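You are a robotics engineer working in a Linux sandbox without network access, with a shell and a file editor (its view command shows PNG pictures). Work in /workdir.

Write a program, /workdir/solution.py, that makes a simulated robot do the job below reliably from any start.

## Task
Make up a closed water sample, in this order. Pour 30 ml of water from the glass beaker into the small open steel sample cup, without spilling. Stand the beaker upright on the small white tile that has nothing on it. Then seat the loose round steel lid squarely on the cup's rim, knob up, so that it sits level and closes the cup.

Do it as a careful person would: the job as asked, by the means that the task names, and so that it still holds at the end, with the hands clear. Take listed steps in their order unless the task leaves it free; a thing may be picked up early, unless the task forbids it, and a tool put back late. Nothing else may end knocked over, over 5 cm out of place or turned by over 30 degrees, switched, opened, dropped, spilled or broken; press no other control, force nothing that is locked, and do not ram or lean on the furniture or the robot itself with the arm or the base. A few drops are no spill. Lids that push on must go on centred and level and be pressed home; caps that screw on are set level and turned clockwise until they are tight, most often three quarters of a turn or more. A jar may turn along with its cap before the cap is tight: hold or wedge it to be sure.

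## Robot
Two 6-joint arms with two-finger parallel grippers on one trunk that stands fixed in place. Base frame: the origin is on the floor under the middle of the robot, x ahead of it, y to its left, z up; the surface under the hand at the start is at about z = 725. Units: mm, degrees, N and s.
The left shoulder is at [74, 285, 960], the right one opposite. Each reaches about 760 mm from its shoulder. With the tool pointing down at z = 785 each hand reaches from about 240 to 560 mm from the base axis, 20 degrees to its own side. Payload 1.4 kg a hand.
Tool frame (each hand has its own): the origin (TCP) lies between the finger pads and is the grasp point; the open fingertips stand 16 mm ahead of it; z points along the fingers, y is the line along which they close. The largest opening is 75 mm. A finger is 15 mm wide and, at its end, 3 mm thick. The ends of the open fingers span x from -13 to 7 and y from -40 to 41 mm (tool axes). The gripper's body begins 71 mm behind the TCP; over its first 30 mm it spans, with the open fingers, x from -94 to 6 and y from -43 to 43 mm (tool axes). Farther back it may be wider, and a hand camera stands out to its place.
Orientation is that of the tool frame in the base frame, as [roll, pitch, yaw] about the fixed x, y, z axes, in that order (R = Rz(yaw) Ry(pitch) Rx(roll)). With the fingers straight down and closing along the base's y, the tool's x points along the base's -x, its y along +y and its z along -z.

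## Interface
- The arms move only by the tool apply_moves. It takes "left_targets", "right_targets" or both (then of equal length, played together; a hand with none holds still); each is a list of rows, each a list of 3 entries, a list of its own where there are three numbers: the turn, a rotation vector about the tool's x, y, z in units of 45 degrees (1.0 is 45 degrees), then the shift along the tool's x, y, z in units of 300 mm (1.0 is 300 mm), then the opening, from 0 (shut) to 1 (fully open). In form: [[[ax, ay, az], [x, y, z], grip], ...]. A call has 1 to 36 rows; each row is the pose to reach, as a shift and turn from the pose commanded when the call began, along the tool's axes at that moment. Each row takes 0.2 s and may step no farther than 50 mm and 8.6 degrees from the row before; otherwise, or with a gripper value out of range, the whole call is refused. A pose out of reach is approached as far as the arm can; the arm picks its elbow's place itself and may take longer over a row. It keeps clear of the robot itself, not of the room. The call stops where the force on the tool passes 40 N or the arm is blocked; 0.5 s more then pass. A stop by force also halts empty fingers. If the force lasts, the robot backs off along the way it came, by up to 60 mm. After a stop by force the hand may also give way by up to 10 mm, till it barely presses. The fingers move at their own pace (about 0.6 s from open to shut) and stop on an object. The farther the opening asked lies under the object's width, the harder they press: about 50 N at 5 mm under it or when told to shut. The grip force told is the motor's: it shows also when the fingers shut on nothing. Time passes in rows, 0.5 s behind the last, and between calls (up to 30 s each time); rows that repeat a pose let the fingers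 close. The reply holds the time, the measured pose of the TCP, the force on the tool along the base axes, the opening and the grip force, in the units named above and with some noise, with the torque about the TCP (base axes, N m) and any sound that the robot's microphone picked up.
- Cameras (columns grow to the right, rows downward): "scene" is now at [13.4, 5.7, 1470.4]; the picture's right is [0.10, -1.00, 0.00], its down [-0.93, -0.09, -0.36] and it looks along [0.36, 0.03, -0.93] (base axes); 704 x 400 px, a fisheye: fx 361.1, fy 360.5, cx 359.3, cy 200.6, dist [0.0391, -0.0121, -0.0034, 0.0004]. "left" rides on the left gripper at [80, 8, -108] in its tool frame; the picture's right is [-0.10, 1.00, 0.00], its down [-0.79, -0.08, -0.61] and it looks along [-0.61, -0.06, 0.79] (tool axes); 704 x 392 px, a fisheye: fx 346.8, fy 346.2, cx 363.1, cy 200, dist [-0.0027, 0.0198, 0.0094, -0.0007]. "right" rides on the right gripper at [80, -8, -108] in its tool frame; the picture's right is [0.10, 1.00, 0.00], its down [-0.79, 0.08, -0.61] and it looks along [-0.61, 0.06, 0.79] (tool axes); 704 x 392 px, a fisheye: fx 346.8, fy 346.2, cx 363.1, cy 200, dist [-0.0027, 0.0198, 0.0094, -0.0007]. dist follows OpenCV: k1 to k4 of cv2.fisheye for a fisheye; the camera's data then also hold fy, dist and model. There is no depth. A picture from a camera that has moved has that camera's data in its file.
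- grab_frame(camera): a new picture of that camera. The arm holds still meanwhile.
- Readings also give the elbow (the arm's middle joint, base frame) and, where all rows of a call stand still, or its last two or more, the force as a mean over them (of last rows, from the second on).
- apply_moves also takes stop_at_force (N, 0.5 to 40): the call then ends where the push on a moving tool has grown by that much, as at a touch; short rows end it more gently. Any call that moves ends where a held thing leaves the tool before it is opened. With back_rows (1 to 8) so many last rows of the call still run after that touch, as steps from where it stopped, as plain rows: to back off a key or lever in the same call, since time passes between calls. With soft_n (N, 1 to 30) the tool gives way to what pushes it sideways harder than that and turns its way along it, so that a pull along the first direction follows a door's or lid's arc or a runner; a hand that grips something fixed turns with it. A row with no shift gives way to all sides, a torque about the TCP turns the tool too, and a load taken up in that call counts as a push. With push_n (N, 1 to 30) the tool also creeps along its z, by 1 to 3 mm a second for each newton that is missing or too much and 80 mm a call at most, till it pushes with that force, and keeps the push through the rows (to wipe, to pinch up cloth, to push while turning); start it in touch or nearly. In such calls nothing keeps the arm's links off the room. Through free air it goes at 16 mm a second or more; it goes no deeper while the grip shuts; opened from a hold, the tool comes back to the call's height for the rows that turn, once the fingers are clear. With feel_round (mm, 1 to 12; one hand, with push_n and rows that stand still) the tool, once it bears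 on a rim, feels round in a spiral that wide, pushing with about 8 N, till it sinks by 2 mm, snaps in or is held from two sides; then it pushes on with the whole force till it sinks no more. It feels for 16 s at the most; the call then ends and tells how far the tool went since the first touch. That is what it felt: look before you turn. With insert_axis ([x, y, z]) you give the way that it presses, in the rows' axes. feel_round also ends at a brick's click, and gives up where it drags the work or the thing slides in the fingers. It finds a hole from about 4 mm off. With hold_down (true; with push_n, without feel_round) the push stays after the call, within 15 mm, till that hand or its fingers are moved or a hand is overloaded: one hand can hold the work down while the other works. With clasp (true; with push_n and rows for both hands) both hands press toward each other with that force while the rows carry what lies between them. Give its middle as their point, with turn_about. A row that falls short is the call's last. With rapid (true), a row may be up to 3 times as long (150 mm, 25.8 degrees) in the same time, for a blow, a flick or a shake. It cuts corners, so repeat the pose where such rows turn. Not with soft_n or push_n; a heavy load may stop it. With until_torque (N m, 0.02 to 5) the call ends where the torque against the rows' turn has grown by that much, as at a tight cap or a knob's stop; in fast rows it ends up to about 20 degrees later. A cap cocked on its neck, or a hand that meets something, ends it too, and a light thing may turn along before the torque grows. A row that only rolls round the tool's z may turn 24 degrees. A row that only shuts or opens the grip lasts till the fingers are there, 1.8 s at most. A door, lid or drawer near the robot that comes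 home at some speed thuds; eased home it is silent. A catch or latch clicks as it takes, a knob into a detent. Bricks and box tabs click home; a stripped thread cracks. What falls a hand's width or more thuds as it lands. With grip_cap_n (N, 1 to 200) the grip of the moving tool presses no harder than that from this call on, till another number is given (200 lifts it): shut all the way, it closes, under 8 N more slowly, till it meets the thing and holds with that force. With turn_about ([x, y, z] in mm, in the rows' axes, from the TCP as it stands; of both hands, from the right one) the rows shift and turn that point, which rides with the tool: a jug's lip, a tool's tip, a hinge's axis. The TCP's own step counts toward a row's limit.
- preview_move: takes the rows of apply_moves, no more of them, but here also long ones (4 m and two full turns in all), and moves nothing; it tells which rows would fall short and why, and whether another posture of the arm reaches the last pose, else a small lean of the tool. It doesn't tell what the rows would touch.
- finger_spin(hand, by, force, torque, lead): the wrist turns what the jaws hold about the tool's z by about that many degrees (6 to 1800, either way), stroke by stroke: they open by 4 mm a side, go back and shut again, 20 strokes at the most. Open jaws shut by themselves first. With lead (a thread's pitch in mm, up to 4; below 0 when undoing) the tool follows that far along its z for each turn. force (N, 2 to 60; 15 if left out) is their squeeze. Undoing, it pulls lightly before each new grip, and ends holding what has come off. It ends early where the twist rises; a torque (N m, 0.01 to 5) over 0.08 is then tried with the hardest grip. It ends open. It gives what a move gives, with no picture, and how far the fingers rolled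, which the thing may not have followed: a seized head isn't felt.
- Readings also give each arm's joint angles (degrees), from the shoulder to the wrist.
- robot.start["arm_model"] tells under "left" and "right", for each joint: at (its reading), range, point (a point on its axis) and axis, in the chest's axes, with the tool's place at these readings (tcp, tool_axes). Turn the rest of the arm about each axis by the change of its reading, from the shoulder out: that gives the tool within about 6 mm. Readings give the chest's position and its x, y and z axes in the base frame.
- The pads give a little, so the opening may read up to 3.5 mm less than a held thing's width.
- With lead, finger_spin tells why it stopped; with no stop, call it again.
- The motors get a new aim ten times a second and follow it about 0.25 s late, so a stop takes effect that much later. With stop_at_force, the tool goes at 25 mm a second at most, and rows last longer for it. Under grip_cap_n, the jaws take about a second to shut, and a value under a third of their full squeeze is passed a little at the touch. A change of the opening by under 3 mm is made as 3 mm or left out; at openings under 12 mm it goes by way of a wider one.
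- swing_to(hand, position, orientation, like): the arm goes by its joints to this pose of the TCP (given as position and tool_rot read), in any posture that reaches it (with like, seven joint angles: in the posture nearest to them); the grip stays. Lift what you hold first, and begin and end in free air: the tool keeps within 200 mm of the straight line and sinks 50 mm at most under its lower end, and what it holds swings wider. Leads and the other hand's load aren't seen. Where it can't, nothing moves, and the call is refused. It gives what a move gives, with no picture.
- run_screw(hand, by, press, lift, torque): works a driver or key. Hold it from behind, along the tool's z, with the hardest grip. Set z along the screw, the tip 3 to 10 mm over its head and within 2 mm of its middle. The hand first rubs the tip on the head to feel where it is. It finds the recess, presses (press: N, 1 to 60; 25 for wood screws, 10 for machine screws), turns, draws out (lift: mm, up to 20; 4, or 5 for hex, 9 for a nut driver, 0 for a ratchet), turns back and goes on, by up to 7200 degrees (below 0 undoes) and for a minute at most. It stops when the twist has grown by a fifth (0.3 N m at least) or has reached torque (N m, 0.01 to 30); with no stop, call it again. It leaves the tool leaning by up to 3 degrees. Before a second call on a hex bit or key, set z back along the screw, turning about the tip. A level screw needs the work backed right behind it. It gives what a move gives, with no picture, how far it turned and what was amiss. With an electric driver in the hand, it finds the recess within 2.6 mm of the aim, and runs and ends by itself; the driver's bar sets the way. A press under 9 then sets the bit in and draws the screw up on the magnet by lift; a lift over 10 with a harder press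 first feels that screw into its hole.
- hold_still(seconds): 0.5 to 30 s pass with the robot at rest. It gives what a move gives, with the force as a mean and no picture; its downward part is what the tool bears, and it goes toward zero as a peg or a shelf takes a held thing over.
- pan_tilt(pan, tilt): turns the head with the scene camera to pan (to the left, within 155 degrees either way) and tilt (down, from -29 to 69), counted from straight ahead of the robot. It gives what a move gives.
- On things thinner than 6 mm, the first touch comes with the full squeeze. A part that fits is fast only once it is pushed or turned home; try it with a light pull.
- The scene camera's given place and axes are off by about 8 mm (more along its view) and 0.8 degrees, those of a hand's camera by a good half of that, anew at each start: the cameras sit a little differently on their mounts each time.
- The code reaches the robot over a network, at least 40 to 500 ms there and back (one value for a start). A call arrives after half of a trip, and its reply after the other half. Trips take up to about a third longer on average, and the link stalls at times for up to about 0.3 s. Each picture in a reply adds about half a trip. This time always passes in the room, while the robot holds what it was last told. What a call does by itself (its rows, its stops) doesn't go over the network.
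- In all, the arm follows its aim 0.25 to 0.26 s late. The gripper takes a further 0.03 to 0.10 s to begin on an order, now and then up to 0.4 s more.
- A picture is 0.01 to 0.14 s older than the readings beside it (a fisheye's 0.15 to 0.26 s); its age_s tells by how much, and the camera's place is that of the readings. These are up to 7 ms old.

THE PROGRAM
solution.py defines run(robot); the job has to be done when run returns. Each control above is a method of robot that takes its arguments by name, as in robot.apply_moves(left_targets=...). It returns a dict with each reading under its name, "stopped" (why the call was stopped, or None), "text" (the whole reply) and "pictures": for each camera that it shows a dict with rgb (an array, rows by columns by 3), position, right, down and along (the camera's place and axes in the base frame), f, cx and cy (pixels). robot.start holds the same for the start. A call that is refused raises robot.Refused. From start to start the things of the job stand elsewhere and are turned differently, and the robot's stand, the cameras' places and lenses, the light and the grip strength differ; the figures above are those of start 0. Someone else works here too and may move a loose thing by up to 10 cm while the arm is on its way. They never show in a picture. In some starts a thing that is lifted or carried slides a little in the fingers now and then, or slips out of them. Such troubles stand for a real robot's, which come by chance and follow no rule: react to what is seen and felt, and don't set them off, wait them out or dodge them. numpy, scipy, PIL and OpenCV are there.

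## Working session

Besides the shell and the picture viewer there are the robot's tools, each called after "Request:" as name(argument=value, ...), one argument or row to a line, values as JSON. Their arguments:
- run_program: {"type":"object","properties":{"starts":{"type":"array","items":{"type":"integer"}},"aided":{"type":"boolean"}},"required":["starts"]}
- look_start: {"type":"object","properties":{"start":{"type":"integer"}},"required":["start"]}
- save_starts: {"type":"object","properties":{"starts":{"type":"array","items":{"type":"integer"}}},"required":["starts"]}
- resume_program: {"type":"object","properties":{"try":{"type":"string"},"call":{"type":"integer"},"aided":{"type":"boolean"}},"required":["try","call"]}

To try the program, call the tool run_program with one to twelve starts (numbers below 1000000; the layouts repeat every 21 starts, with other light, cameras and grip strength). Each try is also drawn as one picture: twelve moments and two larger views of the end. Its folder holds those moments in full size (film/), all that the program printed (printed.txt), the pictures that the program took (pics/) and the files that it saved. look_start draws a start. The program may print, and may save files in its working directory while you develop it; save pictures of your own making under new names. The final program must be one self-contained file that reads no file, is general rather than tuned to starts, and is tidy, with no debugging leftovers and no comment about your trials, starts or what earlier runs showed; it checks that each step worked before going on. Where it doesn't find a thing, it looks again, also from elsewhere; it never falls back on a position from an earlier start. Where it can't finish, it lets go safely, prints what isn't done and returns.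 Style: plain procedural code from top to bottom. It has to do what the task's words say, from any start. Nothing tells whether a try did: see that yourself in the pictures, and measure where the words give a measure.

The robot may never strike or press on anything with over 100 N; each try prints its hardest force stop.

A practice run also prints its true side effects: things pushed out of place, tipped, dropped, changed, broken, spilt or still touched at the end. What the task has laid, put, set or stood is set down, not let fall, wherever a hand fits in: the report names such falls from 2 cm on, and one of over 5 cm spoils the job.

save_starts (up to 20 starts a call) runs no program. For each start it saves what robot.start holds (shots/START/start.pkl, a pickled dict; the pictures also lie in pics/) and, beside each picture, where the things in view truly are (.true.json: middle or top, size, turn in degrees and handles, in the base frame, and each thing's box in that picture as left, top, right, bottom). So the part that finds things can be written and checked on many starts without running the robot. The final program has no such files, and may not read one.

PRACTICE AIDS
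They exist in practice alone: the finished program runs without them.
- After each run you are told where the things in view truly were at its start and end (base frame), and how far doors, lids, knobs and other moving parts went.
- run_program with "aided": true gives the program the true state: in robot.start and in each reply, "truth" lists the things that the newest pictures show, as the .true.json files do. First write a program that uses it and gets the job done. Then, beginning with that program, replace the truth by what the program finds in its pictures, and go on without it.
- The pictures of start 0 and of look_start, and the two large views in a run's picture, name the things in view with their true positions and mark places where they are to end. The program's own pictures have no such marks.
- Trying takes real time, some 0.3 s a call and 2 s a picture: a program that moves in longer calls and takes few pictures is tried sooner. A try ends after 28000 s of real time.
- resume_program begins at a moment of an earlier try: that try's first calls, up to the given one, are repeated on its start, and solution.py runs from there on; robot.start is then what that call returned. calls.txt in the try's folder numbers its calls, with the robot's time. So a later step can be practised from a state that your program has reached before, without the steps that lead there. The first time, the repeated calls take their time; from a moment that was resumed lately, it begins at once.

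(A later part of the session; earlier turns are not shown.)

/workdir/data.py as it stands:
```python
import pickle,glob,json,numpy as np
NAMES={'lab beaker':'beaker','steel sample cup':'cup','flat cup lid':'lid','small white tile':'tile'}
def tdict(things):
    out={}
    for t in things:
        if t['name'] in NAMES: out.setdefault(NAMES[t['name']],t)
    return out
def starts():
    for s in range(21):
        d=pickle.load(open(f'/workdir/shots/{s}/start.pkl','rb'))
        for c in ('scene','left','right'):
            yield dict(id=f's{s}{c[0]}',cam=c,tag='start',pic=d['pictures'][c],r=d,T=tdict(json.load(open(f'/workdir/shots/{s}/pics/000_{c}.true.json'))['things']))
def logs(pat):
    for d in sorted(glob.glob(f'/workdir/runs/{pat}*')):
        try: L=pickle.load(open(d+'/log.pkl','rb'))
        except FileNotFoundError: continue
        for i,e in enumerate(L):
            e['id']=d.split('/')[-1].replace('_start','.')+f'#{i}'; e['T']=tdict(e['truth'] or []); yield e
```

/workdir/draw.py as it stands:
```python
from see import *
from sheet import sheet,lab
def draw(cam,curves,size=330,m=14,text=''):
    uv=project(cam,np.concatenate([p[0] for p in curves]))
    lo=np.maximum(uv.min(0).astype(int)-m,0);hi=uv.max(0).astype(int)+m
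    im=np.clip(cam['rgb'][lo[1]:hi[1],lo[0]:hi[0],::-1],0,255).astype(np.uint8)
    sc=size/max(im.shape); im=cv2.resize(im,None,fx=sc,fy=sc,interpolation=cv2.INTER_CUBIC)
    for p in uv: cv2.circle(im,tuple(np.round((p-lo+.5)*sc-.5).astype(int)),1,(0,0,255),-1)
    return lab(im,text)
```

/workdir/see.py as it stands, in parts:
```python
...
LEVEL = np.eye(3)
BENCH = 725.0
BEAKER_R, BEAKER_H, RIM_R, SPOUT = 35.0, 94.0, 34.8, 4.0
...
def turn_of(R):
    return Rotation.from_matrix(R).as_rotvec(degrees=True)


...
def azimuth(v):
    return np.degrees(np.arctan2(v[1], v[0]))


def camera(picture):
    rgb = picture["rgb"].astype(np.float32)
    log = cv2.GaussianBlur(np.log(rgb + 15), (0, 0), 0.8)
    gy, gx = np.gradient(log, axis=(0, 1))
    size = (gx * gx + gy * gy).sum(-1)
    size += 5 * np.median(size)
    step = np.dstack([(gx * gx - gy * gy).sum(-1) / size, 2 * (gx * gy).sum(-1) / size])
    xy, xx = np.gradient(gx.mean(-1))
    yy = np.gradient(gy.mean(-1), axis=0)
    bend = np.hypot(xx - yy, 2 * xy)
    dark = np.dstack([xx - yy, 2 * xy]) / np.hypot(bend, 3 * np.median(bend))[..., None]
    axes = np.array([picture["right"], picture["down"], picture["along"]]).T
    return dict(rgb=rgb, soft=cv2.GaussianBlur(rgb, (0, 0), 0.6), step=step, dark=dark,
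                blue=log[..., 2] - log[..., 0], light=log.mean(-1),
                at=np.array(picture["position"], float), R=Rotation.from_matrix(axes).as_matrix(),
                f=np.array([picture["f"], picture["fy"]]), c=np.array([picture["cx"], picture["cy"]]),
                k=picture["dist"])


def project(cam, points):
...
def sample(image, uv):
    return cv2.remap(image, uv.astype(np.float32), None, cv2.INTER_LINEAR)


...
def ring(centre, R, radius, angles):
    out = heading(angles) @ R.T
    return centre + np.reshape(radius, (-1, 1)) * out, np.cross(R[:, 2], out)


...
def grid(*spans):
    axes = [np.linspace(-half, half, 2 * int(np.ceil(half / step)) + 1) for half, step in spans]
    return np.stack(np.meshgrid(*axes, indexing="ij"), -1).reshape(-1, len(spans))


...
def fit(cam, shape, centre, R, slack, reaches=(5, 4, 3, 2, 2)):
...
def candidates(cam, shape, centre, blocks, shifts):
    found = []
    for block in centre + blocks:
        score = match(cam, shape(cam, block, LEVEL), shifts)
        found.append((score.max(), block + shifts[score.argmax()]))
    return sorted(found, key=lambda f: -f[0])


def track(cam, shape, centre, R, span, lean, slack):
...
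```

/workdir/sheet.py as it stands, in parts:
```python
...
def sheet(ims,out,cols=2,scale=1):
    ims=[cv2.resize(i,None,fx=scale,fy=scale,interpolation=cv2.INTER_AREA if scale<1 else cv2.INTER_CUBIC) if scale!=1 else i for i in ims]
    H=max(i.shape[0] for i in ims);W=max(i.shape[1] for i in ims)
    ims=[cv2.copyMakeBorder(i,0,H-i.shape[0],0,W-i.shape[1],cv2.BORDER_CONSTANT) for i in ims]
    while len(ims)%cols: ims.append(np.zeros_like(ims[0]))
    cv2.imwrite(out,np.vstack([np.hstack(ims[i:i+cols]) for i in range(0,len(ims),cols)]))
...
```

View /workdir/view/s.png

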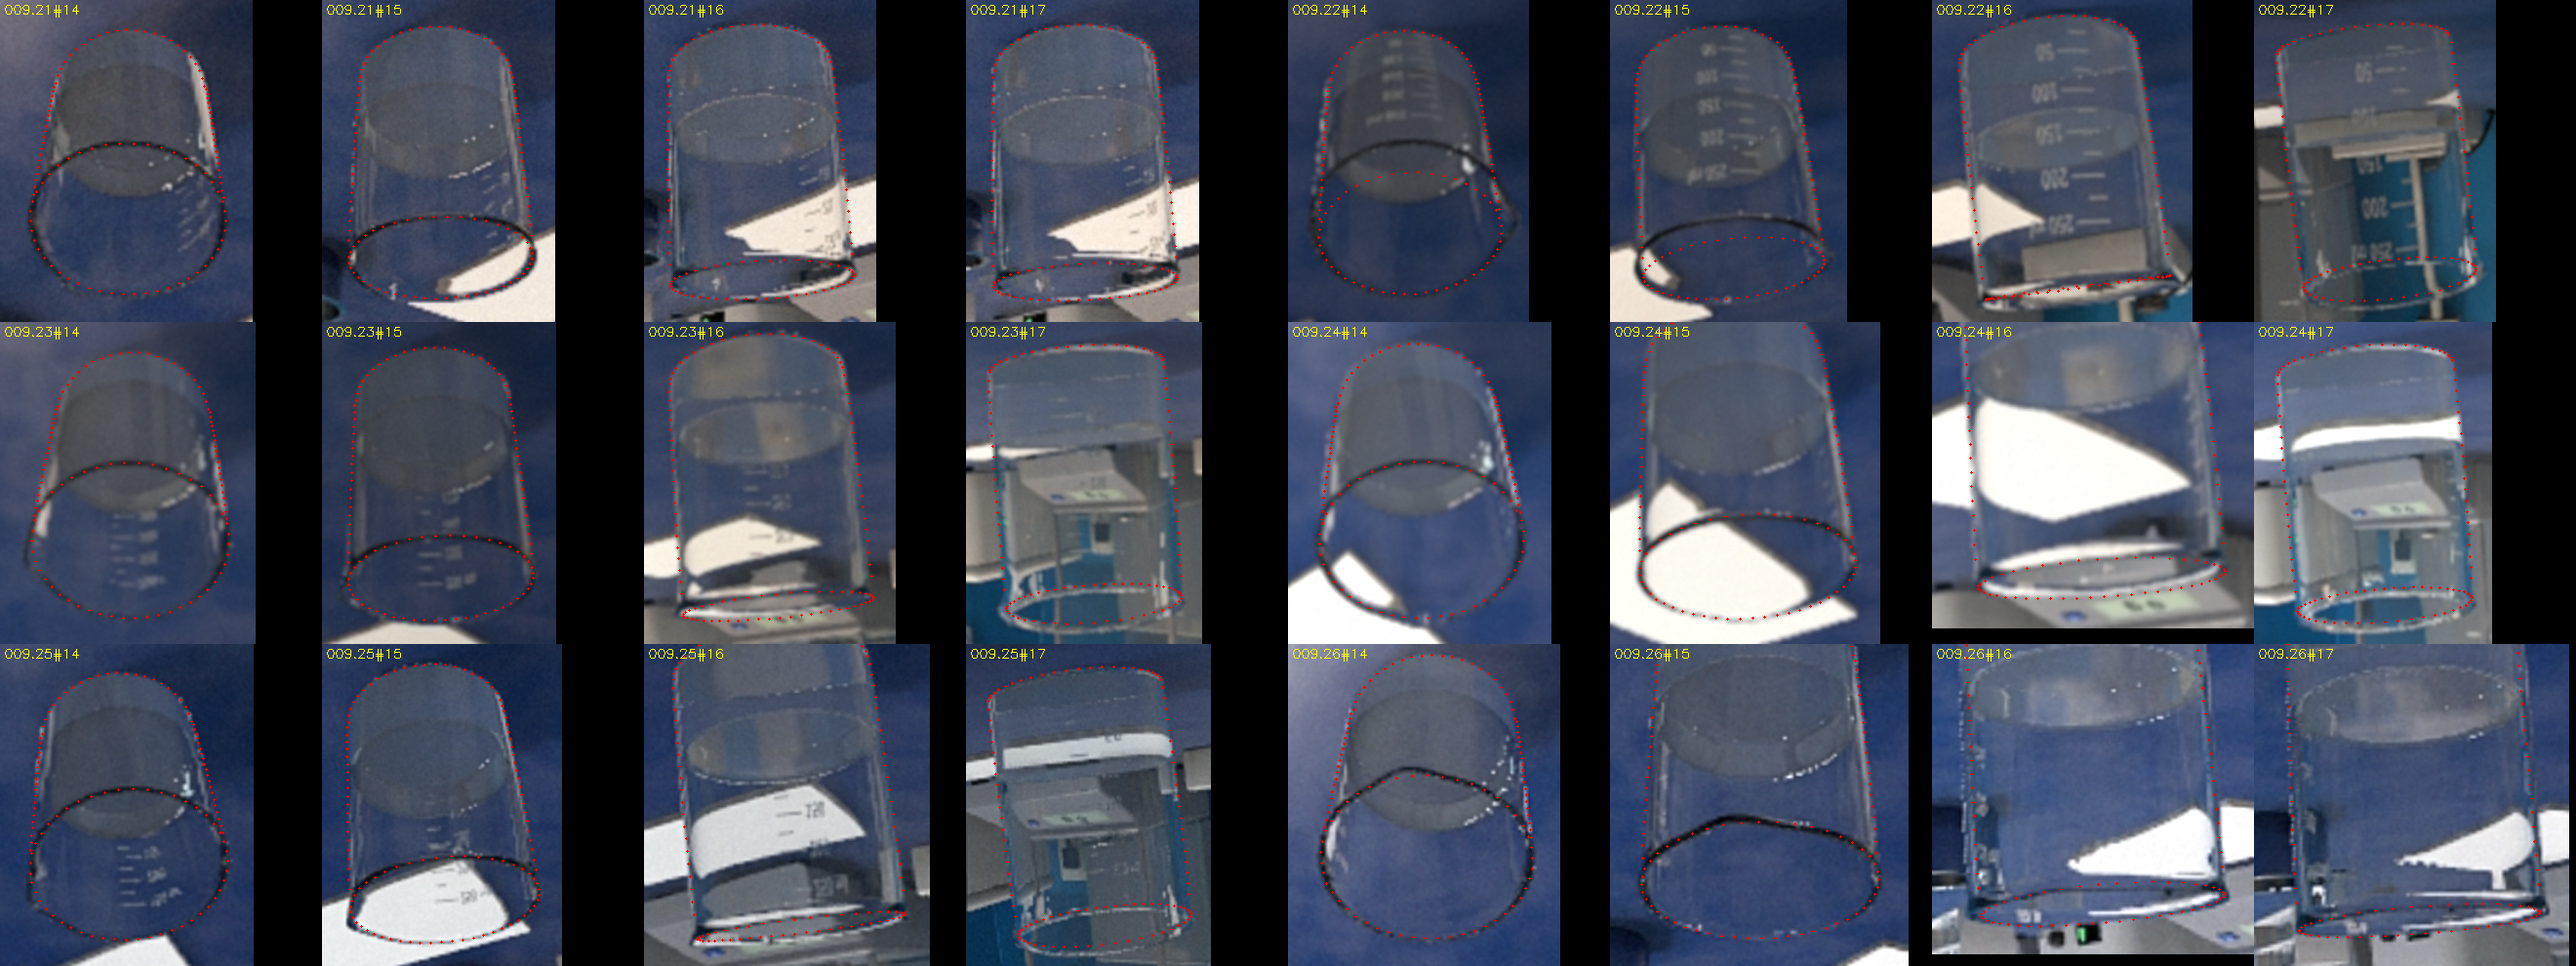

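```bash
cd /workdir; sed -i 's/np.hypot(bend, 3 \* np.median(bend))/np.hypot(bend, 6 * np.median(bend))/; s/size += 5 \* np.median(size)/size += 12 * np.median(size)/' see.py; cat > t_bk2.py <<'E'
from t_bk import *
import see
ims=[];side=[];foot=[]
for e in logs('009'):
    if e['cam']!='left' or e['tag'] not in('b75','b55'): continue
    cam=camera(e['pic']); t=np.array(e['T']['beaker']['centre']); t[2]=BENCH+BEAKER_H
    C=candidates(cam,rim_shape,t,grid((30,30),(30,30),(0,1)),grid((15,1.5),(15,1.5),(24,6)))
    F=[fit(cam,rim_shape,c,LEVEL,[20,20,20,5,5,.01]) for s,c in C[:4]]
    c0,R0,q0=max(F,key=lambda f:f[2])
    c,R,q=track(cam,beaker_shape,c0,LEVEL,1,6,[20,20,20,5,5,.01])
    print(e['id'],c0-t,turn_of(R0),'%.2f'%q0,'|',c-c0,turn_of(R),'%.2f'%q)
    eye=(cam['at']-c)@R; half=np.degrees(np.arccos(35/np.hypot(*eye[:2]))); rr=np.arange(30,40,.25)
    row=[]
    for sg in(-1,1):
        P=np.array([ring(c,R,r,np.array([azimuth(eye)+sg*half]))[0][0]-np.arange(-4,100,1.)[:,None]*R[:,2] for r in rr])
        row.append(np.clip(sample(cam['rgb'],project(cam,P))[...,::-1]*1.6,0,255).astype(np.uint8).transpose(1,0,2))
    im=cv2.resize(np.hstack(row),None,fx=3.4,fy=3.4,interpolation=cv2.INTER_CUBIC)
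    for x in(20.5,60.5): im[::6,int(x*3.4)]=(0,0,255)
    ims.append(im)
sheet(ims,'view/s.png',6)
E
python3 t_bk2.py
```

```text
009.21#14 [  7.8 -15.3   4.1] [-3.3 -4.4 -0. ] 0.67 | [-0.4  0.7  0.4] [-1.8 -3.9  0. ] 0.57
009.21#15 [-5.5 -3.9 21.1] [-2.9 -0.4  0. ] 0.44 | [ 9.8 -8.6 -6.1] [-1.7 -3.2  0. ] 0.50
009.22#14 [11.9 -8.8  2. ] [-1.7 -2.8  0. ] 0.51 | [ 0.  -0.2 -0.1] [-2.1 -2.9  0. ] 0.53
009.22#15 [ 4.8 -3.2 14.3] [-0.1 -1.6 -0. ] 0.43 | [ 7.7 -3.2 -3.7] [-2.  -3.3  0. ] 0.44
009.23#14 [  6.4 -13.3  -0.2] [-2.  -2.6 -0. ] 0.52 | [-0.2  0.8  1.1] [-1.7 -3.5  0. ] 0.48
009.23#15 [  5.1 -13.9   3.7] [ 1.2 -0.  -0. ] 0.35 | [ 1.8 -1.6  0.4] [-1.8 -2.2 -0. ] 0.39
009.24#14 [ -0.6  10.8 -10.2] [ 2.3  0.5 -0. ] 0.59 | [-0.9  0.9  1.7] [3.1 1.  0. ] 0.57
009.24#15 [  2.3   7.6 -13.5] [ 1.2  0.7 -0. ] 0.59 | [-0.6  0.5  0.5] [ 1.7  0.6 -0. ] 0.51
009.25#14 [-2.4 -7.1  0.6] [-3.   0.9 -0. ] 0.58 | [-1.   0.9  1.6] [-2.1  1.3 -0. ] 0.54
009.25#15 [-3.5 -4.   3.9] [-1.9  1.3 -0. ] 0.63 | [ 1.8 -0.7 -1. ] [-2.1  1.2 -0. ] 0.62
009.26#14 [ -2.3   7.  -11. ] [ 1.9 -2.4 -0. ] 0.64 | [-0.8  1.6  2.3] [ 3.9 -1.6  0.1] 0.56
009.26#15 [ -8.7   5.2 -15.2] [ 3.3 -0.3  0. ] 0.43 | [ 0.4 -0.7 -0.5] [ 3.1 -0.4 -0. ] 0.40
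```

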